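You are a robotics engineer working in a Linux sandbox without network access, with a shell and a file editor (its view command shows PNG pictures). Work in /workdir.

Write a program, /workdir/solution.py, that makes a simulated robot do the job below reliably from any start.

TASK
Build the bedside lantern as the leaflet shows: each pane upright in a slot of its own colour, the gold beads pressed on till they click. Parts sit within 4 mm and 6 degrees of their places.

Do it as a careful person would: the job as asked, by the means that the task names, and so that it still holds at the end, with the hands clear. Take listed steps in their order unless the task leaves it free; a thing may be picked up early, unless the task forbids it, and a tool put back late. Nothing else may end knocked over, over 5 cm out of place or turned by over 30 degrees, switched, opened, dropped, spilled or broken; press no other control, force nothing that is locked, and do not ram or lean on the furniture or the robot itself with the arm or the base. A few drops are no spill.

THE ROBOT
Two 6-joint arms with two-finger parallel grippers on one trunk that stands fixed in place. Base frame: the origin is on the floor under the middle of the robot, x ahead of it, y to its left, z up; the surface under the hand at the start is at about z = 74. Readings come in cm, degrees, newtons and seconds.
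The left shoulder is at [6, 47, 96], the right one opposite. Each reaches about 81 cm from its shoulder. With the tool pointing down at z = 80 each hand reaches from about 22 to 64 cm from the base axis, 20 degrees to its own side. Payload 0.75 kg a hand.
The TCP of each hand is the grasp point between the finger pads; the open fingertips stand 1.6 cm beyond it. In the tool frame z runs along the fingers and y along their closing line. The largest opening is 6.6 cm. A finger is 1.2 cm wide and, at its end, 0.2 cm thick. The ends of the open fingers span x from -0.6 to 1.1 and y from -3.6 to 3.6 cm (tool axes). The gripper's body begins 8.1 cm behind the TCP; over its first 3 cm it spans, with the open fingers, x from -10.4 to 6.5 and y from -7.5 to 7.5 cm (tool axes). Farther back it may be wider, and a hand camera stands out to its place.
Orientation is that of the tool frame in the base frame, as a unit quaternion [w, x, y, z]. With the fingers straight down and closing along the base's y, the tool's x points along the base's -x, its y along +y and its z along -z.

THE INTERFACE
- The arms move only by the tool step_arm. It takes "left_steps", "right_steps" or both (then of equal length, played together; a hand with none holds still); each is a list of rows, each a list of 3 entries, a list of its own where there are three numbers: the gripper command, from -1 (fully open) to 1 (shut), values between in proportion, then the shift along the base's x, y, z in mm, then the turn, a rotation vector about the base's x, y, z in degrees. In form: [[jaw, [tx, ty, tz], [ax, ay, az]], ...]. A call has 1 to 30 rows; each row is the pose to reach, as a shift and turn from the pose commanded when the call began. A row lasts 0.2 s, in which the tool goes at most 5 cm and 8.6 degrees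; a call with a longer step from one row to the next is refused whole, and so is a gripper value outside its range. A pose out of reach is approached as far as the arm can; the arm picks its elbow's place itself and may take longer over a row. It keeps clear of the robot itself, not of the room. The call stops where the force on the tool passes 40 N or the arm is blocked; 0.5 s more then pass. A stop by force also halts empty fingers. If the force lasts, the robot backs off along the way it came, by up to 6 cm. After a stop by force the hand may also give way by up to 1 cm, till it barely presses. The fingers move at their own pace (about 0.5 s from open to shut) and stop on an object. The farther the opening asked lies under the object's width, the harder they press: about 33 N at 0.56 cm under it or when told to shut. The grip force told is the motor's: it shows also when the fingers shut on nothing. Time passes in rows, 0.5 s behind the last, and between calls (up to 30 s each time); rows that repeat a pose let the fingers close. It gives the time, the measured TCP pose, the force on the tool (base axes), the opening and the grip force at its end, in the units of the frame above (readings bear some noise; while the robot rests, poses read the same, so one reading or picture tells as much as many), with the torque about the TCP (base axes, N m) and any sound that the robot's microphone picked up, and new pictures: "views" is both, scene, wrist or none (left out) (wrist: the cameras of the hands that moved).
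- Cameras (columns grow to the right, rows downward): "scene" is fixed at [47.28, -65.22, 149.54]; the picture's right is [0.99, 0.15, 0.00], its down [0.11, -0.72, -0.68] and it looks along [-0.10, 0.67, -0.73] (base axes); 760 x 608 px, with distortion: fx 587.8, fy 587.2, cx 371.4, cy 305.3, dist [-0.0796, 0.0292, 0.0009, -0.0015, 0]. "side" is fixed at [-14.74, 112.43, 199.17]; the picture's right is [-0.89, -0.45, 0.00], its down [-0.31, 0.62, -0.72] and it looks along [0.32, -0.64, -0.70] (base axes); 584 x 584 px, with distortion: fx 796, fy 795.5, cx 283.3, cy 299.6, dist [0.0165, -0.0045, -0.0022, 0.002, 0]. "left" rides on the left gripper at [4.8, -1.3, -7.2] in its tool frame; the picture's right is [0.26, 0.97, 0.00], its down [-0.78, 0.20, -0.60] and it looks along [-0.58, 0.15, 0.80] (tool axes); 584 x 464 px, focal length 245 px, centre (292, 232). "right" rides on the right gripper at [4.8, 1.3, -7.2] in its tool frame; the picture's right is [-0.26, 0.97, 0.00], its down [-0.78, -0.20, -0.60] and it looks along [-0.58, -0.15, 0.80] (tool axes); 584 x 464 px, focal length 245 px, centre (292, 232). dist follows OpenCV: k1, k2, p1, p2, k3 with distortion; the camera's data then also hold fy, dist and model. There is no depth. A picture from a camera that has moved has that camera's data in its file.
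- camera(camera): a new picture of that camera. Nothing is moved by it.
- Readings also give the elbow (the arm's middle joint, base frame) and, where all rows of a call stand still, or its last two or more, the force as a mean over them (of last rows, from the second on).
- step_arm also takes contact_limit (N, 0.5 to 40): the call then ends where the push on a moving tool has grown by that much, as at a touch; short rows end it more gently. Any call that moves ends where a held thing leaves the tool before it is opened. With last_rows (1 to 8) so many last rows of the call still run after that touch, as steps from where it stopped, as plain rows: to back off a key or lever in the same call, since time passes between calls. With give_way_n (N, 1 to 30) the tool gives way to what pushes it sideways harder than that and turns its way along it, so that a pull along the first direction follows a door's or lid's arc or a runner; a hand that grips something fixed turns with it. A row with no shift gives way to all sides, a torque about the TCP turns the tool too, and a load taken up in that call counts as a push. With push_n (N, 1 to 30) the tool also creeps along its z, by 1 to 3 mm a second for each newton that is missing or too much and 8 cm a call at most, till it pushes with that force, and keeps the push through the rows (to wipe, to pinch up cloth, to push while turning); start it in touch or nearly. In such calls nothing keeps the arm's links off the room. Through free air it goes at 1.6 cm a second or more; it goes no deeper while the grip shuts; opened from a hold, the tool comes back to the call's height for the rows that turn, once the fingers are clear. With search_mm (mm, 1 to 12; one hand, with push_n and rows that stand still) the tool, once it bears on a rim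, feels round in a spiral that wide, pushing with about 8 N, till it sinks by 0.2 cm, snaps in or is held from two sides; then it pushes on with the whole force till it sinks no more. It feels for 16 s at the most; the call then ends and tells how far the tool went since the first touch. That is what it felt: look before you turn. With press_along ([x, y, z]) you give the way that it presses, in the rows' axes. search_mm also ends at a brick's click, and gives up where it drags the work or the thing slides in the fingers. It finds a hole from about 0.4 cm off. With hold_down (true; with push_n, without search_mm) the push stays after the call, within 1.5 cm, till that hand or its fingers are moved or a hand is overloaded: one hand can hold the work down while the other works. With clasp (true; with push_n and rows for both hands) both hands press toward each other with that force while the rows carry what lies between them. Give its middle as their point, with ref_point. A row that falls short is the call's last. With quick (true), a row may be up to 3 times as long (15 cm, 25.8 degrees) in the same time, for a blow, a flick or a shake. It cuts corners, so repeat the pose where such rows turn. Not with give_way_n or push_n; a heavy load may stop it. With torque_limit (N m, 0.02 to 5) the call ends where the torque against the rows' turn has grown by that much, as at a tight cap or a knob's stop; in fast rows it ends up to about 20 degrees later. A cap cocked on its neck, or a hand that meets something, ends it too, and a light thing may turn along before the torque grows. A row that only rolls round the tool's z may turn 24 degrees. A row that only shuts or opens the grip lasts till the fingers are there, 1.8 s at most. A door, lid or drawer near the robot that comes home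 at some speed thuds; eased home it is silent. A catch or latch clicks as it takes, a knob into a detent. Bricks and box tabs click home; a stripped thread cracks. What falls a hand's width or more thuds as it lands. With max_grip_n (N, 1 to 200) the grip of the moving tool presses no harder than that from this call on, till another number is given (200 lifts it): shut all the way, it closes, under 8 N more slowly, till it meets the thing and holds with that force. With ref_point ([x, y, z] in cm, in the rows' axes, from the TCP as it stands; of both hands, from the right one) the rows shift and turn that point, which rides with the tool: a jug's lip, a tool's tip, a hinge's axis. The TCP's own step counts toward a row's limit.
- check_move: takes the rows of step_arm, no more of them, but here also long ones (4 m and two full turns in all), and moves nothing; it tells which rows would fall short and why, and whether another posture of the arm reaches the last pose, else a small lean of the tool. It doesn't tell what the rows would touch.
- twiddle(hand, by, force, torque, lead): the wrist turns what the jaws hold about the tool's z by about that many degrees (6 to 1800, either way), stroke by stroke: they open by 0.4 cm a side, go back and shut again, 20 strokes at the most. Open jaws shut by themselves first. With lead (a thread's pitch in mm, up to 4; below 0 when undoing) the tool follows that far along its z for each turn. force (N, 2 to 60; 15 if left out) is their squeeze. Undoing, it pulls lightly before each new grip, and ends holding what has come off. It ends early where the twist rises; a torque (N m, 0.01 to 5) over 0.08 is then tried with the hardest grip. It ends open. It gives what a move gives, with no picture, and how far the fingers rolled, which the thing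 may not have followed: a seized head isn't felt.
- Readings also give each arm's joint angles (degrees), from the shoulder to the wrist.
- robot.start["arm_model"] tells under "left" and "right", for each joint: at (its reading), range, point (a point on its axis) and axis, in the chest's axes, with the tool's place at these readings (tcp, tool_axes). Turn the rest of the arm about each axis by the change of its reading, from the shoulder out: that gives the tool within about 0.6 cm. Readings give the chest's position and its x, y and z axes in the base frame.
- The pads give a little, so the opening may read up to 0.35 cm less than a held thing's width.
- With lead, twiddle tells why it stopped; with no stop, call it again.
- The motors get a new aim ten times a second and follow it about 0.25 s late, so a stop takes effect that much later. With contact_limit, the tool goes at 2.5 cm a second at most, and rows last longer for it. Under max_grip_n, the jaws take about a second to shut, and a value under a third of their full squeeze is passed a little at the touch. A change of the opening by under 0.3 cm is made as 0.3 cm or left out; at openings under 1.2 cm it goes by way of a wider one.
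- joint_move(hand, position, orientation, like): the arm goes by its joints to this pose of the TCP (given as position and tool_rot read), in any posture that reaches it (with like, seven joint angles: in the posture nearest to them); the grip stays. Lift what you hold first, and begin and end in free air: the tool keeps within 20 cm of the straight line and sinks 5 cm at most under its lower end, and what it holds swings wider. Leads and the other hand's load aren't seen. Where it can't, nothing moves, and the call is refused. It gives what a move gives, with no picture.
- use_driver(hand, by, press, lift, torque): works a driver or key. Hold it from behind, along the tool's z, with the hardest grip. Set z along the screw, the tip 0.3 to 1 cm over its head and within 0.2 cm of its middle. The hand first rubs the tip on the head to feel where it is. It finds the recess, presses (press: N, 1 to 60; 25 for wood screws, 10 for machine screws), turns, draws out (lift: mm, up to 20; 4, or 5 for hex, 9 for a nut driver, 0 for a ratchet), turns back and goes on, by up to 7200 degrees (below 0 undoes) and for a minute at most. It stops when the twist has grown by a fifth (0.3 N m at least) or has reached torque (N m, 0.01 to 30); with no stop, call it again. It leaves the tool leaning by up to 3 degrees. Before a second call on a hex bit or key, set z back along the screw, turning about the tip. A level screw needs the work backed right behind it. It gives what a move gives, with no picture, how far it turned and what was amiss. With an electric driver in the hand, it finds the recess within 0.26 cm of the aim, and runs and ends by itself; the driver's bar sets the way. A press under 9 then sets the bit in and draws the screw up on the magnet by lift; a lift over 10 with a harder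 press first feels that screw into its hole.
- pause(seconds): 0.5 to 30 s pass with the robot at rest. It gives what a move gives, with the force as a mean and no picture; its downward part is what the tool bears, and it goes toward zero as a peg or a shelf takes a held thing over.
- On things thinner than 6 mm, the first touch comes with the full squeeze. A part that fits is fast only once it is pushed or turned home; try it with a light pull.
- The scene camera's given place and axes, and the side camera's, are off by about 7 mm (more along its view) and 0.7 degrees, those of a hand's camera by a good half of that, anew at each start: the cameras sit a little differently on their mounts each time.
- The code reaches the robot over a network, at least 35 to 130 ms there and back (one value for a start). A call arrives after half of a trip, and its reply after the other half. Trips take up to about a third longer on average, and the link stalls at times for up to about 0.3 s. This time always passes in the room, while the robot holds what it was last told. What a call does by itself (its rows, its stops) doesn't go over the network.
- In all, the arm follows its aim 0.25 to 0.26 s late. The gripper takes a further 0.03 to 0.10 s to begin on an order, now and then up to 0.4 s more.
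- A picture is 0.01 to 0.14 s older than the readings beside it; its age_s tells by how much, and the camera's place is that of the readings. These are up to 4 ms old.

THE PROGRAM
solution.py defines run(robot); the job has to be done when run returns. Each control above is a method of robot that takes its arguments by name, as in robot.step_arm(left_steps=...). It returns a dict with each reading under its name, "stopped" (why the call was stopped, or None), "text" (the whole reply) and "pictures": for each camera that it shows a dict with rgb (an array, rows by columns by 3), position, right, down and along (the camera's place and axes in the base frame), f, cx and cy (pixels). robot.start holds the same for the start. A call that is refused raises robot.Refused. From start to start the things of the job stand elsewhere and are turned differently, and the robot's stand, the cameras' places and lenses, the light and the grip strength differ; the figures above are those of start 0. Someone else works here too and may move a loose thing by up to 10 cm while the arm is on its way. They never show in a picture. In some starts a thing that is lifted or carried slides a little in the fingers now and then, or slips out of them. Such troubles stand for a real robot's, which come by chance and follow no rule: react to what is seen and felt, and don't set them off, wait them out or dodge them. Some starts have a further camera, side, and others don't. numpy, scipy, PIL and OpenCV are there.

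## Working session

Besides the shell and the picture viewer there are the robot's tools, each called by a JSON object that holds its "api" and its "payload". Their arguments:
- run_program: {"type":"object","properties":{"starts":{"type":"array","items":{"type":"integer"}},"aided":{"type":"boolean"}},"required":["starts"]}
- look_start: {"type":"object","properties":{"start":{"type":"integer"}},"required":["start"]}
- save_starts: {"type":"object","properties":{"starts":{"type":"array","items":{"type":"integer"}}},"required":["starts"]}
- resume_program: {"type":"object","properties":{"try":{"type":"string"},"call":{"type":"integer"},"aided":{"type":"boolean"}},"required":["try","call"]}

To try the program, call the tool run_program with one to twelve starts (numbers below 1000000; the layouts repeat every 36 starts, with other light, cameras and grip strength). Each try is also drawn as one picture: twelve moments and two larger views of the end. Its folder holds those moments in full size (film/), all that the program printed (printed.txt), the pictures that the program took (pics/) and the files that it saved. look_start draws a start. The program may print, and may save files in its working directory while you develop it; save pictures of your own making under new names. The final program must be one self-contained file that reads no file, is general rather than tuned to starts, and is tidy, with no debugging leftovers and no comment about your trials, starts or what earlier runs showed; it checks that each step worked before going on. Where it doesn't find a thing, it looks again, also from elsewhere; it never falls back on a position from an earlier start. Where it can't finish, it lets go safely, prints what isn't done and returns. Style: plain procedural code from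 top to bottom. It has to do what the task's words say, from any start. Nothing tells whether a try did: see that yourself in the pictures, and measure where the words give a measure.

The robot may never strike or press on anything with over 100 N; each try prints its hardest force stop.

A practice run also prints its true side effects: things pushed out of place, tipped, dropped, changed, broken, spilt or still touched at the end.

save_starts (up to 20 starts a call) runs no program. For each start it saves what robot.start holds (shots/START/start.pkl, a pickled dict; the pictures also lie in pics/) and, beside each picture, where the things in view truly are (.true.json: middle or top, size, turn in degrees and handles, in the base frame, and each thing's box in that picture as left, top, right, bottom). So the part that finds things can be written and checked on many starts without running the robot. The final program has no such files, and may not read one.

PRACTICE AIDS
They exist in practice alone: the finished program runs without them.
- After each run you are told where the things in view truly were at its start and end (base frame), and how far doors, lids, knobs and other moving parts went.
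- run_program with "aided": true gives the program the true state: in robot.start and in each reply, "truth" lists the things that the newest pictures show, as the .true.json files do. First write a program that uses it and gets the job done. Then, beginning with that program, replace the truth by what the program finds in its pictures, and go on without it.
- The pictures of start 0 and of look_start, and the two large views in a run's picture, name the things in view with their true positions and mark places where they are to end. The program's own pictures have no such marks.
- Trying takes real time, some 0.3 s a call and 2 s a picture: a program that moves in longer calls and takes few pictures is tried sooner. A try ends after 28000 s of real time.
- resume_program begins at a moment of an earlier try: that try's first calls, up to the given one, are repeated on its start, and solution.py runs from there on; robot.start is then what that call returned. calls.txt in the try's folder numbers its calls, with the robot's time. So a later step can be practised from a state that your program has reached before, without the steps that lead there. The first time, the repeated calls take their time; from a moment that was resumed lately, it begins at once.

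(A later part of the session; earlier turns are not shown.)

```bash
cd /workdir && wc -l src/*.py && cat src/a_base.py src/b_solid.py src/c_edges.py src/d_kit.py
```

```text
   75 src/a_base.py
   69 src/b_solid.py
  107 src/c_edges.py
   90 src/d_kit.py
   47 src/e_arm.py
  121 src/f_model.py
  280 src/g_look.py
  304 src/h_plan.py
  213 src/i_move.py
  210 src/j_skills.py
  239 src/k_job.py
 1755 total
"""Builds the bedside lantern: candle, six panes, six posts, roof, six beads.

The program keeps a model of the kit and of its own arms, matches the model's edges to every picture it takes, and
plans each grip and each path in that model. Lengths are in cm, angles in degrees.
"""
import cv2
import numpy as np
from scipy.spatial import ConvexHull, cKDTree
from scipy.spatial.transform import Rotation

cv2.setNumThreads(1)

# ---------------------------------------------------------------- poses (4 x 4 matrices, or stacks of them)

UP = np.array([0.0, 0.0, 1.0])


def unit(v):
    return v / np.maximum(np.linalg.norm(v, axis=-1, keepdims=True), 1e-9)


def pose(axes, origin):
    T = np.zeros(np.broadcast_shapes(np.shape(axes)[:-2], np.shape(origin)[:-1]) + (4, 4))
    T[..., :3, :3], T[..., :3, 3], T[..., 3, 3] = axes, origin, 1
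    return T


def shift(x, y=None, z=0.0):
    return pose(np.eye(3), x if y is None else np.stack(np.broadcast_arrays(x, y, z), axis=-1))


def turn(axis, degrees):
    i, j = {"x": (1, 2), "y": (2, 0), "z": (0, 1)}[axis]
    T = shift(np.zeros(np.shape(degrees) + (3,)))
    T[..., i, i] = T[..., j, j] = np.cos(np.radians(degrees))
    T[..., j, i] = np.sin(np.radians(degrees))
    T[..., i, j] = -T[..., j, i]
    return T


def inverse(T):
    return pose(T[..., :3, :3].swapaxes(-1, -2), -(T[..., None, :3, 3] @ T[..., :3, :3])[..., 0, :])


def apply(T, points):
    origin = T[..., :3, 3] if np.ndim(points) == 1 else T[..., None, :3, 3]
    return np.asarray(points, float) @ T[..., :3, :3].swapaxes(-1, -2) + origin


def twist(v):
    """Pose from a shift and a rotation vector."""
    v = np.array(v, float)
    return pose(Rotation.from_rotvec(v[..., 3:], degrees=True).as_matrix(), v[..., :3])


def untwist(T):
    return np.concatenate([T[..., :3, 3], Rotation.from_matrix(T[..., :3, :3]).as_rotvec(degrees=True)], axis=-1)


def carry_over(T):
    """Matrix that takes a small twist in the frame T to the same motion in T's parent frame."""
    axes = T[:3, :3]
    return np.block([[axes, np.radians(np.cross(T[:3, 3], axes.T).T)], [np.zeros((3, 3)), axes]])


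def heading(v):
    return np.degrees(np.arctan2(v[..., 1], v[..., 0]))


def wrap(degrees, period=360.0):
    return (degrees + period / 2) % period - period / 2


def angle_between(a, b):
    return np.degrees(np.arccos(np.clip(unit(a) @ unit(b), -1, 1)))


# ---------------------------------------------------------------- convex solids

def solid(points, colour, edges=True):
    """Convex hull of the points, with its planes and, if asked, the edges that pictures are matched to."""
    points = np.asarray(points, float)
    hull = ConvexHull(points)
    face = np.repeat(np.arange(len(hull.simplices)), 3)
    corner = np.tile(np.arange(3), len(hull.simplices))
    other = hull.neighbors.ravel()
    bend = np.sum(hull.equations[face, :3] * hull.equations[other, :3], axis=1)
    keep = (face < other) & (bend < 0.9999) & edges
    face, corner, other = face[keep], corner[keep], other[keep]
    ends = np.stack([hull.simplices[face, (corner + 1) % 3], hull.simplices[face, (corner + 2) % 3]], axis=1)
    middle = (points.min(0) + points.max(0)) / 2
    return {"points": points, "colour": np.array(colour, float), "planes": np.unique(hull.equations.round(5), axis=0),
            "ends": ends, "sides": np.stack([hull.equations[face], hull.equations[other]], axis=1),
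            "sharp": bend[keep] < 0.8, "middle": middle, "radius": np.linalg.norm(points - middle, axis=1).max()}


def lathe(profile, sides=24):
    """Points of a round body about z from (radius, height) pairs; with six sides the radius is that of the corners."""
    a = np.radians((np.arange(sides) + 0.5) * 360 / sides)
    grow = 1.0 if sides == 6 else 1 + (1 - np.cos(np.pi / sides)) * 2 / 3
    return np.concatenate([np.stack([r * grow * np.cos(a), r * grow * np.sin(a), np.full(sides, z)], 1)
                           for r, z in profile])


def box(xs, ys, zs):
    return np.array([(x, y, z) for x in xs for y in ys for z in zs], float)


def shape(solids):
    """Solids gathered into one body, with their edges in common arrays."""
    first = np.cumsum([0] + [len(s["points"]) for s in solids])
    body = {key: np.concatenate([s[key] for s in solids]) for key in ("points", "sides", "sharp")}
    body["ends"] = np.concatenate([s["ends"] + k for s, k in zip(solids, first)])
    body["owner"] = np.concatenate([np.full(len(s["ends"]), k) for k, s in enumerate(solids)])
    body["middles"] = np.array([s["middle"] for s in solids])
    body["radii"] = np.array([s["radius"] for s in solids])
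    body["solids"] = solids
    return body


def cast(bodies, eye, rays):
    """First hit of each unit ray on a list of (shape, pose): distance, body number, solid number and shaded colour."""
    near = np.full(len(rays), 1e-4)
    which, part = np.full(len(rays), -1), np.full(len(rays), -1)
    colour = np.full((len(rays), 3), (150.0, 125.0, 100.0))
    for b, (body, T) in enumerate(bodies):
        origin, local = apply(inverse(T), eye), rays @ T[:3, :3]
        to = body["middles"] - origin
        tangent = np.sum(to * to, axis=1) - body["radii"] ** 2
        inside = to @ local.T > np.where(tangent > 0, np.sqrt(np.abs(tangent)), -1e9)[:, None]
        for k in np.flatnonzero(inside.any(1)):
            planes, index = body["solids"][k]["planes"], np.flatnonzero(inside[k])
            gap = planes[:, :3] @ origin + planes[:, 3]
            front = gap > 0
            if not front.any():
                continue
            nearness = (planes[:, :3] / (-gap[:, None] + 1e-12)) @ local[index].T
            enter = nearness[front].min(0)
            hit = (enter > nearness[~front].max(0, initial=0)) & (enter > near[index])
            index = index[hit]
            rise = planes[front][nearness[front][:, hit].argmin(0), :3] @ T[2, :3]
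            near[index], which[index], part[index] = enter[hit], b, k
            colour[index] = body["solids"][k]["colour"] * (0.62 + 0.38 * np.maximum(rise[:, None], -0.3))
    return 1 / near, which, part, colour


# ---------------------------------------------------------------- edges in pictures

def tint(rgb):
    """Colours as (brightness, redness, blueness) on a log scale, so that differences do not depend on the light."""
    v = np.log(np.asarray(rgb, np.float32) + 14)
    return np.stack([0.45 * v[..., 1], v[..., 0] - v[..., 1], v[..., 2] - v[..., 1]], axis=-1)


def prepare(picture):
    """A picture without lens distortion, with its pinhole data and its camera's stated pose."""
    rgb, f, centre = picture["rgb"], picture["f"], np.array([picture["cx"], picture["cy"]])
    if "dist" in picture:
        lens = np.array([[f, 0, centre[0]], [0, picture.get("fy", f), centre[1]], [0, 0, 1]])
        pinhole = np.array([[f, 0, centre[0]], [0, f, centre[1]], [0, 0, 1]])
        rgb = cv2.undistort(rgb, lens, np.array(picture["dist"], float), None, pinhole)
    rgb = cv2.GaussianBlur(rgb.astype(np.float32), (0, 0), 0.55)
    axes = Rotation.from_matrix(np.array([picture["right"], picture["down"], picture["along"]]).T).as_matrix()
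    return {"rgb": rgb, "tint": tint(rgb), "f": f, "centre": centre - 0.5, "size": np.array(rgb.shape[1::-1]),
            "stated": pose(axes, picture["position"])}


def project(view, camera, points):
    p = apply(inverse(camera), points)
    return view["centre"] + view["f"] * p[..., :2] / np.maximum(p[..., 2:], 0.05), p[..., 2]


def rays_through(view, camera, pixels):
    flat = (pixels - view["centre"]) / view["f"]
    return unit(np.c_[flat, np.ones(len(flat))] @ camera[:3, :3].T)


def in_picture(view, pixels, border=3):
    return np.all((pixels > border) & (pixels < view["size"] - 1 - border), axis=-1)


def look_up(image, pixels):
    flat = np.ascontiguousarray(pixels.reshape(len(pixels), -1, 2), np.float32)
    return cv2.remap(image, flat, None, cv2.INTER_LINEAR, borderMode=cv2.BORDER_REPLICATE).reshape(*pixels.shape[:-1], -1)


def edge_samples(view, camera, bodies, wanted, spacing=4.0, most=400):
    """Points on the visible edges of the wanted bodies, each with the colours expected on its two sides."""
    eye, found = camera[:3, 3], []
    for b in wanted:
        body, T = bodies[b]
        facing = body["sides"] @ np.r_[apply(inverse(T), eye), 1] > 0
        edge = np.flatnonzero(np.where(body["sharp"], facing.any(1), facing[:, 0] != facing[:, 1]))
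        a, z = apply(T, body["points"])[body["ends"][edge].T]
        count = np.ceil(np.linalg.norm(z - a, axis=1) / 0.15).astype(int)
        i = np.repeat(np.arange(len(edge)), count)
        along = (np.arange(len(i)) - np.repeat(np.cumsum(count) - count, count) + 0.5) / count[i]
        step = ((z - a) / count[:, None])[i]
        points = a[i] + (z - a)[i] * along[:, None]
        pixels, depth = project(view, camera, points)
        tangent = (project(view, camera, points + 0.01 * step)[0] - pixels) * 100
        length = np.cumsum(np.linalg.norm(tangent, axis=1) * (in_picture(view, pixels) & (depth > 2)))
        if len(length) and length[-1] > 0:
            k = np.flatnonzero(np.diff(np.floor(length / max(spacing, length[-1] / most)), prepend=0))
            found.append((np.full(len(k), b), body["owner"][edge[i[k]]], edge[i[k]], along[k], points[k], step[k],
                          pixels[k], unit(tangent[k, ::-1] * [1, -1])))
    if not sum(len(f[0]) for f in found):
        return None
    s = dict(zip(("body", "part", "edge", "along", "point", "step", "pixel", "normal"), map(np.concatenate, zip(*found))))
    beside = np.concatenate([s["pixel"] - 0.9 * s["normal"], s["pixel"] + 0.9 * s["normal"]])
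    distance, which, part, colour = (v.reshape(2, len(s["body"]), -1) for v in
                                     cast(bodies, eye, rays_through(view, camera, beside)))
    own = (which[..., 0] == s["body"]) & (part[..., 0] == s["part"])
    clear = own | (distance[..., 0] > np.linalg.norm(s["point"] - eye, axis=1) - 0.4)
    s["contrast"] = tint(colour[1]) - tint(colour[0])
    s["inner"] = np.where(own[0], -1.0, 1.0)
    s["colour"] = tint(np.where(own[0][:, None], colour[0], colour[1]))
    keep = own.any(0) & clear.all(0) & (np.linalg.norm(s["contrast"], axis=1) > 0.1)
    return {key: v[keep] for key, v in s.items()} if keep.sum() > 3 else None


def likeness(seen, expected):
    """0 to 1: how much a change of colour across an edge is like the expected one."""
    size, due = np.linalg.norm(seen, axis=-1), np.linalg.norm(expected, axis=-1)
    cos = np.maximum(np.sum(seen * expected, axis=-1) / (size * due + 1e-6), 0)
    return cos ** 2 * np.minimum(size / (0.06 + 0.35 * due), 1) ** 2


def edge_candidates(view, s, reach):
    """For each sample, the offsets (pixels along its normal) of the picture's edges nearby, and their likeness."""
    d = np.arange(-reach - 1.5, reach + 1.6, 0.5)
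    line = s["pixel"][:, None] + d[None, :, None] * s["normal"][:, None]
    aside = 0.8 * s["normal"][:, None, ::-1] * [1, -1]
    rgb = (look_up(view["rgb"], line + aside) + look_up(view["rgb"], line - aside)) / 2
    slope = np.linalg.norm(rgb[:, 2:] - rgb[:, :-2], axis=2)
    before, peak, after = slope[:, 1:-3], slope[:, 2:-2], slope[:, 3:-1]
    colours = tint(rgb)
    weight = likeness(colours[:, 6:] - colours[:, :-6], s["contrast"][:, None]) * (peak >= before) * (peak > after)
    weight *= in_picture(view, line[:, 3:-3], 1)
    offset = d[3:-3] + np.clip(0.25 * (after - before) / (2 * peak - before - after + 1e-6), -0.25, 0.25)
    best = np.argsort(-weight, axis=1)[:, :6]
    return np.take_along_axis(offset, best, 1), np.take_along_axis(weight, best, 1)


def edge_scores(view, s, pixels, normals, width):
    """Mean likeness of the picture's edges to the samples, for many trial placings (first axis) of them."""
    key = ("smooth", width)
    if key not in view:
        view[key] = cv2.GaussianBlur(view["tint"], (0, 0), 0.5 * width)
    seen = look_up(view[key], pixels + width * normals) - look_up(view[key], pixels - width * normals)
    return np.mean(likeness(seen, s["contrast"]) * in_picture(view, pixels), axis=1)


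# ---------------------------------------------------------------- the kit; each part's origin is the middle of its foot

WOOD, STAND, CLOTH, WAX = (150, 110, 70), (105, 72, 42), (184, 161, 135), (222, 196, 158)
RED, BRASS, GOLD, DARK, GREY = (108, 49, 35), (175, 115, 35), (150, 100, 22), (36, 13, 3), (45, 42, 40)
FRAME = {"blue": (70, 97, 148), "orange": (220, 117, 45), "green": (88, 130, 65)}
WINDOW = {"blue": (190, 200, 205), "orange": (255, 195, 120), "green": (205, 215, 140)}
TABLE_HEIGHT, BOARD_THICKNESS = 74.0, 0.6
BOARD_X, BOARD_Y = (-19.97, 12.86), (-41.8, 41.8)
DECK, SOCKET_RIM, RING_RIM, SHOULDER_HEIGHT, POST_HEIGHT, EAVES, BEAD_LENGTH = 2.02, 3.75, 2.73, 11.77, 14.1, 0.52, 2.37
CORNERS = turn("z", 30 + 60 * np.arange(6)) @ shift(7.793, 0)
SIDES = turn("z", 60 * np.arange(6)) @ shift(6.751, 0)
SIDE_COLOURS = ["blue", "orange", "green"] * 2
POST_STANDS = shift(-13.0, -15 - 4.4 * np.arange(6))
PANE_STANDS = shift(np.repeat([-9.5, 5.5], 3), np.tile([18.0, 27.0, 36.0], 2))
STAND_COLOURS = ["orange", "blue", "green", "blue", "green", "orange"]


def mouth(T, radius, height, colour):
    """The opening of a hole, as a thin disc on the surface."""
    return solid(apply(T, lathe([(radius, height - 0.01), (radius, height + 0.01)])), colour)


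def board_shape():
    """The board with its stands and pegs, the table under it and the room that the leaflet takes behind it."""
    solids = [solid(box(BOARD_X, BOARD_Y, (-BOARD_THICKNESS, 0)), WOOD),
              solid(box((-24, 45), (-58, 58), (-4, -BOARD_THICKNESS)), CLOTH, edges=False)]
    solids += [solid(box((x, x + 6), (-24, 24), (-BOARD_THICKNESS, z)), CLOTH, edges=False) for x, z in ((17, 11), (23, 22), (29, 32))]
    solids += [solid(apply(T, lathe([(1.18, 0), (1.18, 1.68)], 16)), STAND) for T in POST_STANDS]
    solids += [solid(apply(T, box((-0.68, 0.68), (-2.3, 2.3), (0, 1.2))), STAND) for T in PANE_STANDS]
    solids += [solid(lathe([(0.28, 0), (0.28, 0.6)], 8) + (-14.5, y, 0), STAND, edges=False) for y in range(-10, 11, 4)]
    return shape(solids)


def plinth_shape():
    solids = [solid(lathe([(9.64, 0.5), (9.75, 0.72), (9.75, 1.8), (9.64, DECK)], 6), RED),
              solid(lathe([(2.324, DECK), (2.324, RING_RIM)], 32), BRASS), mouth(np.eye(4), 1.978, RING_RIM, RED)]
    for corner, side, colour in zip(CORNERS, SIDES, SIDE_COLOURS):
        solids += [solid(apply(corner, lathe([(0.937, DECK), (0.937, SOCKET_RIM)])), BRASS),
                   mouth(corner, 0.614, SOCKET_RIM, DARK)]
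        solids += [solid(apply(side, box((0.285 * s, 0.692 * s), (-2.29, 2.29), (DECK, 3.19))), FRAME[colour])
                   for s in (-1, 1)]
    return shape(solids)


def candle_shape():
    return shape([solid(lathe([(1.896, 0), (1.896, 4.96)], 32), WAX),
                  solid(lathe([(0.2, 4.96), (0.4, 5.8), (0.08, 6.8)], 12), (225, 145, 50))])


def pane_shape(colour):
    return shape([solid(box((-0.259, 0.259), (-2.816, 2.816), (0, 11.53)), FRAME[colour]),
                  solid(box((-0.265, 0.265), (-2.453, 2.453), (3.2, 11.167)), WINDOW[colour]),
                  solid(box((-0.265, 0.265), (-2.453, 2.453), (2.6, 3.2)), WINDOW[colour], edges=False)])


def post_shape():
    return shape([solid(lathe([(0.41, 0), (0.565, 0.12), (0.565, 1.77)]), RED),
                  solid(lathe([(0.825, 1.77), (0.825, SHOULDER_HEIGHT)]), RED),
                  solid(lathe([(0.335, SHOULDER_HEIGHT), (0.335, 13.59), (0.147, POST_HEIGHT)], 16), RED)])


def roof_shape():
    solids = [solid(lathe(profile, 6), RED) for profile in
              ([(9.574, 0), (9.574, EAVES)], [(6.22, EAVES), (3.13, 1.52)], [(3.13, 1.52), (1.17, 3.21)])]
    solids.append(solid(lathe([(1.087, 3.21), (1.087, 5.14), (0.59, 5.65)]), BRASS))
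    return shape(solids + [mouth(corner, 0.457, EAVES, DARK) for corner in CORNERS])


def bead_shape():
    return shape([solid(lathe([(0.78, 0), (0.875, 0.2), (0.875, 1.63), (0.8, 1.94), (0.55, BEAD_LENGTH)]), GOLD),
                  mouth(np.eye(4), 0.375, 0, DARK)])


def lying(height, middle):
    """A part on its side with its middle over the origin."""
    return shift(-middle, 0, height) @ turn("y", 90)


# period: the turn about its own axis after which a part looks the same; rests: the ways it can lie on a flat top
KINDS = {
    "board": {"shape": board_shape(), "colour": WOOD, "period": 360, "rests": [np.eye(4)]},
    "plinth": {"shape": plinth_shape(), "colour": RED, "period": 180, "rests": [np.eye(4)]},
    "candle": {"shape": candle_shape(), "colour": WAX, "period": 15, "rests": [np.eye(4), lying(1.9, 2.5)]},
    "post": {"shape": post_shape(), "colour": RED, "period": 15, "rests": [lying(0.825, 6.8)]},
    "roof": {"shape": roof_shape(), "colour": RED, "period": 60, "rests": [np.eye(4)]},
    "bead": {"shape": bead_shape(), "colour": GOLD, "period": 15, "rests": [lying(0.875, 1.15), np.eye(4)]},
    **{colour + " pane": {"shape": pane_shape(colour), "colour": FRAME[colour], "period": 180, "rests": [lying(0.26, 5.8)]}
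       for colour in FRAME}}
```

```bash
cd /workdir && cat src/e_arm.py src/f_model.py
```

```text
# ---------------------------------------------------------------- the arms

HANDS = ("left", "right")
OTHER = {"left": "right", "right": "left"}
SHOULDER = {"left": np.array([6.0, 47.0, 96.0]), "right": np.array([6.0, -47.0, 96.0])}
ELBOW_OFFSET, UPPER_ARM, FOREARM, WRIST = 5.955, 30.0, 30.0, 19.97
JOINT_AXES = "zyyzyz"
LINKS = shift(np.array([[0, 0, 0], [0, 0, 0], [ELBOW_OFFSET, 0, UPPER_ARM], [0, 0, FOREARM], [0, 0, 0], [0, 0, 0]], float))
JOINT_LOW, JOINT_HIGH = np.array([-100, -60, 24, -135, 10, -165]), np.array([100, 68.5, 145, 135, 120, 165])
FINGERS_DOWN = turn("y", 180)
WIDEST = 6.6

FINGER = np.vstack([box((-0.17, 0.83), (0, 0.13), (1.65,)), box((-2.6, 2.3), (0.6, 2.6), (-4.6, -7.1))])
GRIPPER_BOXES = [((-1.75, 1.6), (-7.5, 7.5), (-9.6, -7.1)), ((-11.8, 0), (-2.6, 2.6), (-15, -10.3)),
                 ((-2.7, 2.7), (-2.7, 2.7), (-22, -9.6)), ((2, 6.6), (-2.5, 2.5), (-10.3, -7.6))]
FINGER_SHAPES = [shape([solid(FINGER * (1, side, 1), GREY, edges=False)]) for side in (1, -1)]
GRIPPER_SHAPE = shape([solid(box(*b), GREY, edges=False) for b in GRIPPER_BOXES])
LINK_SHAPE = shape([solid(box((-3.5, 3.5), (-3.5, 3.5), (-3, FOREARM)), GREY, edges=False)])
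ROBOT_DECK = shape([solid(box((-20, 18.5), (-65, 65), (78, 84.5)), GREY, edges=False)])


def chain(joints):
    """The frames of the six joints and of the tool, from the shoulder."""
    frames, T = [], np.eye(4)
    for k, axis in enumerate(JOINT_AXES):
        T = T @ LINKS[k] @ turn(axis, joints[..., k])
        frames.append(T)
    return frames + [T @ shift(0, 0, WRIST)]


def solve_joints(T):
    """Joint angles, elbow up, for tool poses given from the shoulder; an arm that is too short comes out straight."""
    wrist = T[..., :3, 3] - WRIST * T[..., :3, 2]
    upper, lean = np.hypot(ELBOW_OFFSET, UPPER_ARM), np.arctan2(ELBOW_OFFSET, UPPER_ARM)
    bend = np.arccos(np.clip((np.sum(wrist ** 2, axis=-1) - upper ** 2 - FOREARM ** 2) / (2 * upper * FOREARM), -1, 1))
    slope = np.arctan2(np.hypot(wrist[..., 0], wrist[..., 1]), wrist[..., 2])
    shoulder = np.degrees(slope - np.arctan2(FOREARM * np.sin(bend), upper + FOREARM * np.cos(bend)) - lean)
    waist, elbow = heading(wrist), np.degrees(bend + lean)
    M = turn("y", -shoulder - elbow) @ turn("z", -waist) @ T
    return np.stack([waist, shoulder, elbow, heading(M[..., :2, 2]), np.degrees(np.arccos(np.clip(M[..., 2, 2], -1, 1))),
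                     np.degrees(np.arctan2(M[..., 2, 1], -M[..., 2, 0]))], axis=-1)


def within_limits(joints):
    return np.all((joints > JOINT_LOW) & (joints < JOINT_HIGH), axis=-1)


# ---------------------------------------------------------------- the model: frames whose errors are estimated together

def spread(lengths, angles):
    return np.concatenate([np.broadcast_to(lengths, 3), np.broadcast_to(angles, 3)])


SWAY = spread(0.05, 0.12)


def set_frame(world, name, parent, T, doubt, **facts):
    """Hangs a frame, new or not, on a parent; doubt is the spread of its pose, about its own axes."""
    if name not in world["frames"]:
        count = len(world["error"])
        world["frames"][name] = {"slot": slice(count, count + 6), "seat": None, "fast": False, "sightings": 0, "misses": 0,
                                 "evidence": 0, "clicked": False, "mendings": 0, "shunned": 0}
        world["error"], world["cov"] = np.pad(world["error"], (0, 6)), np.pad(world["cov"], (0, 6))
    frame = world["frames"][name]
    frame.update(parent=parent, pose=T, **facts)
    world["error"][frame["slot"]] = world["cov"][frame["slot"]] = world["cov"][:, frame["slot"]] = 0
    world["cov"][frame["slot"], frame["slot"]] = np.diag(np.square(doubt))


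def add_doubt(world, name, doubt, pivot=None):
    """Allows for a further motion of a frame, about the axes of the pivot (a pose in the room) if there is one."""
    slot = world["frames"][name]["slot"]
    root = np.diag(doubt) if pivot is None else carry_over(inverse(placed(world, name)) @ pivot) * doubt
    world["cov"][slot, slot] += root @ root.T


def arm_frames(world, hand, joints):
    """Where the joints and the tool truly are when the joints read like this."""
    offsets = world["error"][world["frames"][hand + " joints"]["slot"]]
    base = placed(world, hand + " base")
    return [base @ T for T in chain(joints + offsets)]


def joints_for(world, hand, T):
    """The joint readings at which the tool truly has this pose."""
    sway, offsets = (world["error"][world["frames"][name]["slot"]] for name in (hand, hand + " joints"))
    return solve_joints(inverse(placed(world, hand + " base")) @ T @ inverse(twist(sway))) - offsets


def placed(world, name):
    """The pose of a frame in the room, as best known."""
    if name is None:
        return np.eye(4)
    frame = world["frames"][name]
    above = arm_frames(world, name, world[name]["joints"])[6] if name in HANDS else placed(world, frame["parent"])
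    return above @ frame["pose"] @ twist(world["error"][frame["slot"]])


def motion(world, name):
    """How the frame moves in the room (as a twist) for each of the estimated errors."""
    if name is None:
        return np.zeros((6, len(world["error"])))
    frame = world["frames"][name]
    M = motion(world, frame["parent"])
    M[:, frame["slot"]] = carry_over(placed(world, name))
    if name in HANDS:
        joints = zip(arm_frames(world, name, world[name]["joints"]), JOINT_AXES)
        M[:, world["frames"][name + " joints"]["slot"]] = np.transpose(
            [carry_over(T)[:, 3 + "xyz".index(axis)] for T, axis in joints])
    return M


def things(world, kind=""):
    """Names of the things of a kind whose place is known."""
    return [name for name, frame in world["frames"].items() if frame.get("known") and frame["kind"].endswith(kind)]


def kind_of(world, name):
    return KINDS[world["frames"][name]["kind"]]


def scenery(world):
    """The names of the known things, and their shapes and poses followed by those of the arms."""
    names = things(world)
    bodies = [(kind_of(world, name)["shape"], placed(world, name)) for name in names]
    for hand in HANDS:
        tool, links = placed(world, hand), arm_frames(world, hand, world[hand]["joints"])
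        bodies += [(GRIPPER_SHAPE, tool), (LINK_SHAPE, links[1]), (LINK_SHAPE, links[2])]
        bodies += [(finger, tool @ shift(0, side * world[hand]["gap"] / 2)) for finger, side in zip(FINGER_SHAPES, (1, -1))]
    return names, bodies


def take_readings(world, reply):
    """Notes the arms' readings; the part of a hand's error that comes from play in the joints changes as they move."""
    for hand in HANDS:
        arm, (w, x, y, z) = world[hand], reply[hand + "_tool_rot"]
        read = pose(Rotation.from_quat([x, y, z, w]).as_matrix(), reply[hand + "_position"] - SHOULDER[hand])
        joints = solve_joints(read)
        moved = np.abs(joints - arm.get("joints", joints)).max()
        if moved > 0.1:
            kept, slot = 0.85 * np.exp(-moved / 20), world["frames"][hand]["slot"]
            world["error"][slot] *= kept
            world["cov"][slot] *= kept
            world["cov"][:, slot] *= kept
            add_doubt(world, hand, SWAY * np.sqrt(1 - kept ** 2))
        arm.update(read=read, joints=joints, gap=reply[hand + "_grip_width"], force=np.array(reply[hand + "_contact_force"]))


def new_world(robot):
    world = {"robot": robot, "frames": {}, "error": np.zeros(0), "cov": np.zeros((0, 0)), "order": [],
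             "random": np.random.default_rng(1)}
    for hand in HANDS:
        world[hand] = {"jaw": -1.0, "holds": None}
        set_frame(world, hand + " base", None, shift(SHOULDER[hand]), spread(0.4, 0.6))
        set_frame(world, hand + " joints", None, np.eye(4), (1.2, 1.2, 1.5, 3.0, 2.0, 3.0))
        set_frame(world, hand, hand + " base", np.eye(4), SWAY)
    take_readings(world, robot.start)
    for hand in HANDS:
        world[hand]["command"] = world[hand]["read"]
    for camera, picture in robot.start["pictures"].items():
        stated = prepare(picture)["stated"]
        if camera in HANDS:
            set_frame(world, camera + " camera", camera, inverse(placed(world, camera)) @ stated, spread(0.35, 0.45))
        else:
            set_frame(world, camera + " camera", None, stated, spread((0.6, 0.6, 1.2), 0.7))
    return world
```

```bash
cd /workdir && cat src/g_look.py
```

```text
# ---------------------------------------------------------------- matching the model to a picture

GOOD_FIT = 0.33


def samples(world, view, wanted, spacing, most):
    """Edge samples of the wanted things, with how they move in the picture for each of the estimated errors."""
    names, bodies = scenery(world)
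    camera = placed(world, view["camera"])
    s = edge_samples(view, camera, bodies, [names.index(name) for name in wanted], spacing, most)
    if s is None:
        return None
    p = apply(inverse(camera), s["point"])
    pull = view["f"] / p[:, 2, None, None] * (camera[:3, :2].T - (p[:, :2] / p[:, 2:])[..., None] * camera[:3, 2])
    pull = np.concatenate([pull, np.radians(np.cross(s["point"][:, None], pull))], axis=2)
    s["slope"], own = np.zeros((len(p), 2, len(world["error"]))), motion(world, view["camera"])
    for b in np.unique(s["body"]):
        s["slope"][s["body"] == b] = pull[s["body"] == b] @ (motion(world, names[b]) - own)
    s["across"], s["name"] = np.einsum("ni,nij->nj", s["normal"], s["slope"]), np.array(names)[s["body"]]
    return s


def sweep(world, view, wanted):
    """Tries many errors within the model's doubt and keeps those that suit the picture best; returns their score."""
    s = samples(world, view, wanted, 4.0, max(120 // len(wanted), 60))
    if s is None:
        return 0.0
    s = {key: v[::1 + len(v) // 200] for key, v in s.items()}
    variance, shapes = np.linalg.eigh(s["across"] @ world["cov"] @ s["across"].T)
    variance, shapes = np.maximum(variance[-7:], 1e-6), shapes[:, -7:]
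    modes, sizes = world["cov"] @ s["across"].T @ shapes / np.sqrt(variance), np.sqrt(variance / len(shapes))
    moves = (s["slope"] @ modes).reshape(-1, len(sizes)).T
    width = float(np.clip(np.round(sizes[-1] / 4), 1.5, 5))
    count = int(np.clip(4 * np.prod(np.maximum(2.5 * sizes / width, 1)), 60, 4000))
    tries = np.vstack([0 * sizes, 1.3 * world["random"].normal(size=(count, len(sizes))) * (sizes > 0.3 * width)])
    for width in (width, max(0.7 * width, 1.5), max(0.45 * width, 1.5), 1.5):
        pixels = s["pixel"] + (tries @ moves).reshape(len(tries), -1, 2)
        scores = edge_scores(view, s, pixels, s["normal"], width) * np.exp(-0.008 * np.sum(tries ** 2, axis=1))
        best = tries[np.argsort(-scores)[:6]]
        steps = world["random"].normal(size=(30, *best.shape)) * np.minimum(0.55 * width / sizes, 0.5)
        tries = np.vstack([best, *(best + steps)])
    world["error"] += modes @ best[0]
    return scores.max()


def absorb(world, view, wanted):
    """Corrects the model by the edges of the wanted things. Returns for each (how well it fits, its count of samples)."""
    prior, cov, fits = world["error"].copy(), world["cov"], {}
    if wanted:
        sweep(world, view, wanted)
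    for reach, widths in ((5, (2.5, 2.5, 2, 1.5, 1.2)), (3, (1.2, 1, 0.9, 0.8))):
        s = samples(world, view, wanted, 3.0, 300)
        if s is None:
            world["error"] = prior
            return fits
        J, start = s["across"], world["error"].copy()
        offsets, likely = edge_candidates(view, s, reach)
        doubt, counts = np.sqrt(np.sum(J @ cov * J, axis=1) + 0.8 ** 2), np.bincount(s["body"])[s["body"]]
        for width in widths:
            width = np.minimum(width, doubt)
            near = likely * np.exp(-0.5 * ((offsets - (J @ (world["error"] - start))[:, None]) / width[:, None]) ** 2)
            total = near.sum(1)
            match, target = total / (total + 0.2), np.sum(near * offsets, axis=1) / (total + 1e-9)
            weighted = J.T * (match / width ** 2 / (1 + counts / 40))
            after = np.linalg.solve(np.eye(len(cov)) + cov @ (weighted @ J), cov)
            world["error"] = prior + after @ (weighted @ (target + J @ (start - prior)))
        fits.update({name: (match[s["name"] == name].mean(), np.sum(s["name"] == name)) for name in map(str, set(s["name"]))})
        wanted = [name for name in wanted if name in fits and fits[name][0] > GOOD_FIT and fits[name][1] >= 8]
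    if wanted:
        world["cov"] = (after + after.T) / 2
    else:
        world["error"] = prior
    return fits


def hunt(world, view, name, parent, guesses, doubt, along=()):
    """Puts a thing at the best of several guessed poses, each tried with some leeway; returns the score."""
    error, best = world["error"].copy(), (-1, None)
    for T in guesses:
        set_frame(world, name, parent, T, np.zeros(6), known=True)
        add_doubt(world, name, doubt, placed(world, parent) @ shift(apply(T, middle_of(world, name))))
        score = sweep(world, view, [name, *along])
        best = max(best, (score, inverse(placed(world, parent)) @ placed(world, name)), key=lambda b: b[0])
        world["error"] = error.copy()
    set_frame(world, name, parent, best[1], np.zeros(6))
    add_doubt(world, name, np.minimum(doubt, spread(1.0, 8.0)), placed(world, parent) @ shift(apply(best[1], middle_of(world, name))))
    return best[0]


def middle_of(world, name):
    points = kind_of(world, name)["shape"]["points"]
    return (points.min(0) + points.max(0)) / 2


def allow_slip(world, name, amount):
    """Allows for a thing having slid by about this much: in the fingers, in its seat or on the board."""
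    parent = world["frames"][name]["parent"]
    if parent in HANDS:
        add_doubt(world, name, amount * spread((1, 0.06, 1), (0.9, 14, 0.9)), placed(world, parent) @ shift(0.3, 0, 1.0))
    elif parent == "plinth":
        add_doubt(world, name, amount * spread((0.3, 0.3, 0.2), 5))
    else:
        middle = apply(placed(world, name), middle_of(world, name))
        add_doubt(world, name, amount * spread((1, 1, 0.05), (0.5, 0.5, 8)), shift(middle))


def poor(fit):
    return fit is not None and fit[0] < GOOD_FIT and fit[1] >= 14


def good(fit):
    return fit is not None and fit[0] > 0.42 and fit[1] >= 12


def study(world, view, unsure=()):
    """Matches first the things that have lain still, which fixes the camera, then each thing that may have moved."""
    alone = [name for name in things(world) if name in unsure or world["frames"][name]["parent"] in HANDS]
    fits = absorb(world, view, [name for name in things(world) if name not in alone])
    for name in alone:
        fits.update(absorb(world, view, [name]))
    for name, fit in fits.items():
        if poor(fit) and name != "board" and (name in alone or fit[1] >= 40):
            before = world["error"].copy(), world["cov"].copy()
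            allow_slip(world, name, 0.8 if name in alone else 0.4)
            fit = absorb(world, view, [name]).get(name)
            if good(fit):
                fits[name] = fit
            else:
                world["error"], world["cov"] = before
    return fits


def weigh_ends(world, view, name):
    """Tests which end of a bead has the hole, and turns the bead round in the model if the evidence says so."""
    frame, error, cov = world["frames"][name], world["error"].copy(), world["cov"].copy()
    poses, fits = [frame["pose"] @ twist(error[frame["slot"]])], []
    poses.append(poses[0] @ shift(0, 0, BEAD_LENGTH) @ turn("x", 180))
    for T in poses:
        set_frame(world, name, frame["parent"], T, spread(0.06, (3, 3, 0)))
        fits.append(absorb(world, view, [name]).get(name, (0, 0)))
        world["error"], world["cov"] = error.copy(), cov.copy()
    frame["evidence"] += (fits[0][0] - fits[1][0]) * min(fits[0][1], fits[1][1])
    DEBUG("ends", name, view["camera"], fits, frame["evidence"])
    set_frame(world, name, frame["parent"], poses[int(frame["evidence"] < 0)], spread(0.06, (3, 3, 0)), evidence=abs(frame["evidence"]))
    absorb(world, view, [name])


# ---------------------------------------------------------------- finding things

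def open_ground(world, view):
    """The picture's colours without their cast, and how far each is from the bare board or table expected there."""
    camera, (names, bodies) = placed(world, view["camera"]), scenery(world)
    pixels = np.stack(np.meshgrid(*(np.arange(1.5, size, 4) for size in view["size"])), axis=-1)
    _, which, part, _ = cast(bodies, camera[:3, 3], rays_through(view, camera, pixels.reshape(-1, 2)))
    ground = np.where(which == names.index("board"), part, -1).reshape(pixels.shape[:2])
    wood = look_up(view["tint"], pixels)[ground == 0]
    colours = view["tint"] - (np.median(wood, axis=0) - tint(WOOD) if len(wood) > 50 else 0)
    ground = cv2.resize(ground.astype(np.float32), tuple(map(int, view["size"])), interpolation=cv2.INTER_NEAREST)
    unlike = np.where(ground == 1, colour_distance(colours, CLOTH), colour_distance(colours, WOOD))
    return colours, unlike * (cv2.erode(ground, np.ones((5, 5))) >= 0)


def colour_distance(colours, rgb):
    return np.min([np.linalg.norm(colours - tint(shade * np.array(rgb)), axis=-1) for shade in (1.2, 0.9, 0.65, 0.45)], axis=0)


def colour_spots(world, view, ground, kind):
    """The rays, in the board's frame, to patches of the kind's colour that the model does not explain; largest first."""
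    colours, unlike = ground
    mask = (colour_distance(colours, KINDS[kind]["colour"]) < np.minimum(0.8 * unlike - 0.03, 0.35)).astype(np.uint8)
    _, _, stats, centres = cv2.connectedComponentsWithStats(cv2.morphologyEx(mask, cv2.MORPH_CLOSE, np.ones((3, 3))))
    camera = inverse(placed(world, "board")) @ placed(world, view["camera"])
    rays, eye = rays_through(view, camera, centres[1:]), camera[:3, 3]
    distance = (eye[2] - 1.0) / np.maximum(-rays[:, 2], 0.01)
    spots, area = eye + rays * distance[:, None], stats[1:, cv2.CC_STAT_AREA] * (distance / view["f"]) ** 2
    outline = np.prod(np.sort(np.ptp(KINDS[kind]["shape"]["points"], axis=0))[1:])
    fair = (area > 0.12 * outline) & (area < 2.5 * outline) & (distance < 0.2 * view["f"])
    fair &= (np.abs(spots[:, 0] + 4) < 22) & (np.abs(spots[:, 1]) < 56)
    return [(eye, rays[k]) for k in np.argsort(-area) if fair[k]]


def ground_height(x, y):
    """Height of the board or table at a place in the board's frame."""
    return 0.0 if BOARD_X[0] < x < BOARD_X[1] and BOARD_Y[0] < y < BOARD_Y[1] else -BOARD_THICKNESS


def resting_guesses(world, name, eye, ray):
    """Poses in the board's frame in which the thing could rest with its middle on the ray."""
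    kind, guesses = kind_of(world, name), []
    for rest in kind["rests"]:
        height = apply(rest, middle_of(world, name))[2]
        x, y, _ = eye + ray * (height - eye[2]) / ray[2]
        x, y, z = eye + ray * (height + ground_height(x, y) - eye[2]) / ray[2]
        yaws = np.arange(0, kind["period"], 20) if rest[2, 2] > 0.5 else np.arange(0, 360, 30)
        guesses += list(shift(x, y, z - height) @ turn("z", yaws) @ rest)
    return guesses


def missing(world, kind=""):
    return [name for name, frame in world["frames"].items() if frame.get("known") is False and frame["kind"].endswith(kind)]


def remember(world):
    return world["error"].copy(), world["cov"].copy(), {name: dict(frame) for name, frame in world["frames"].items()}


def restore(world, memory):
    world["error"], world["cov"] = memory[:2]
    for name, frame in memory[2].items():
        world["frames"][name].update(frame)


def confirm(world, view, name, parent, guesses, doubt):
    """Accepts the best of the guessed poses for a missing thing if the picture bears it out; returns whether it does."""
    before = remember(world)
    score = hunt(world, view, name, parent, guesses, doubt)
    fit, count = absorb(world, view, [name]).get(name, (0, 0))
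    middles = np.array([apply(placed(world, other), middle_of(world, other)) for other in things(world, world["frames"][name]["kind"])])
    twins = np.linalg.norm(middles - apply(placed(world, name), middle_of(world, name)), axis=1) < 1.5
    DEBUG(name, view["camera"], score, fit, count, apply(placed(world, name), middle_of(world, name)))
    if count >= 14 and (score + fit) / 2 > 0.36 + 1.2 / np.sqrt(count) and twins.sum() == 1:
        world["frames"][name].update(sightings=0, misses=0)
        return True
    restore(world, before)
    return False


def discover(world, view):
    """Looks in a studied picture for the things whose place is not known: in their last seats, then by their colours."""
    for name in missing(world):
        frame = world["frames"][name]
        if frame["seat"] is not None and occupant(world, frame["seat"]) is None:
            confirm(world, view, name, frame["parent"], [frame["pose"]], spread(0.1, (2, 3, 1)))
    ground = None
    for kind in dict.fromkeys(world["frames"][name]["kind"] for name in missing(world)):
        if kind == "bead" and missing(world, "plinth") + missing(world, "roof"):
            continue
        ground = ground or open_ground(world, view)
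        leeway = 0.3 + 0.12 * np.ptp(KINDS[kind]["shape"]["points"], axis=0).max()
        for eye, ray in colour_spots(world, view, ground, kind)[:8]:
            for name in missing(world, kind)[:1]:
                guesses = resting_guesses(world, name, eye, ray)
                if confirm(world, view, name, "board", guesses, spread((leeway, leeway, 0.03), (0.3, 0.3, 10))):
                    world["frames"][name].update(seat=None, evidence=0)
                    ground = open_ground(world, view)


def follow_plinth(world, view):
    """Looks for the plinth, with all that stands on it, round the place where it was."""
    def on_board():
        return inverse(placed(world, "board")) @ placed(world, "plinth")

    before, riders = remember(world), [name for name in things(world) if world["frames"][name]["parent"] == "plinth"]
    guesses = [shift(x, y) @ on_board() for x in range(-9, 10, 3) for y in range(-9, 10, 3)]
    hunt(world, view, "plinth", "board", guesses, spread((1.3, 1.3, 0.03), (0.3, 0.3, 12)), riders)
    guesses = on_board() @ turn("z", np.arange(0, 360, 60))
    hunt(world, view, "plinth", "board", guesses, spread((0.3, 0.3, 0.03), (0.3, 0.3, 3)), riders)
    fit = absorb(world, view, ["plinth", *riders]).get("plinth")
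    DEBUG("plinth", view["camera"], 0, *(fit or (0, 0)), placed(world, "plinth")[:3, 3])
    if good(fit) and fit[1] >= 60:
        print("The plinth has been moved.")
        world["frames"]["plinth"]["misses"], world["order"] = 0, []
    else:
        restore(world, before)


def lay_out(world, view):
    """Enters the kit in the model and finds the board by the posts and panes that stand on it."""
    set_frame(world, "board", None, np.eye(4), np.zeros(6), kind="board", known=True)
    for k in range(6):
        set_frame(world, f"post {k}", "board", POST_STANDS[k], spread((0.04, 0.04, 0.02), (0.3, 0.3, 0)),
                  kind="post", known=True, seat=STANDS["post"][k])
        set_frame(world, f"pane {k}", "board", PANE_STANDS[k], spread((0.04, 0.1, 0.02), (0.2, 2.5, 0.5)),
                  kind=STAND_COLOURS[k] + " pane", known=True, seat=STANDS["pane"][k])
    for name in ["plinth", "roof", "candle"] + [f"bead {k}" for k in range(6)]:
        set_frame(world, name, "board", np.eye(4), np.zeros(6), kind=name.split()[0], known=False)
    guesses = [shift(x, y, TABLE_HEIGHT + BOARD_THICKNESS) for x in range(38, 71, 8) for y in range(-20, 29, 8)]
    return hunt(world, view, "board", None, guesses, spread((3, 3, 0.2), (0.1, 0.1, 2.5)), things(world, "post") + things(world, "pane"))
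```

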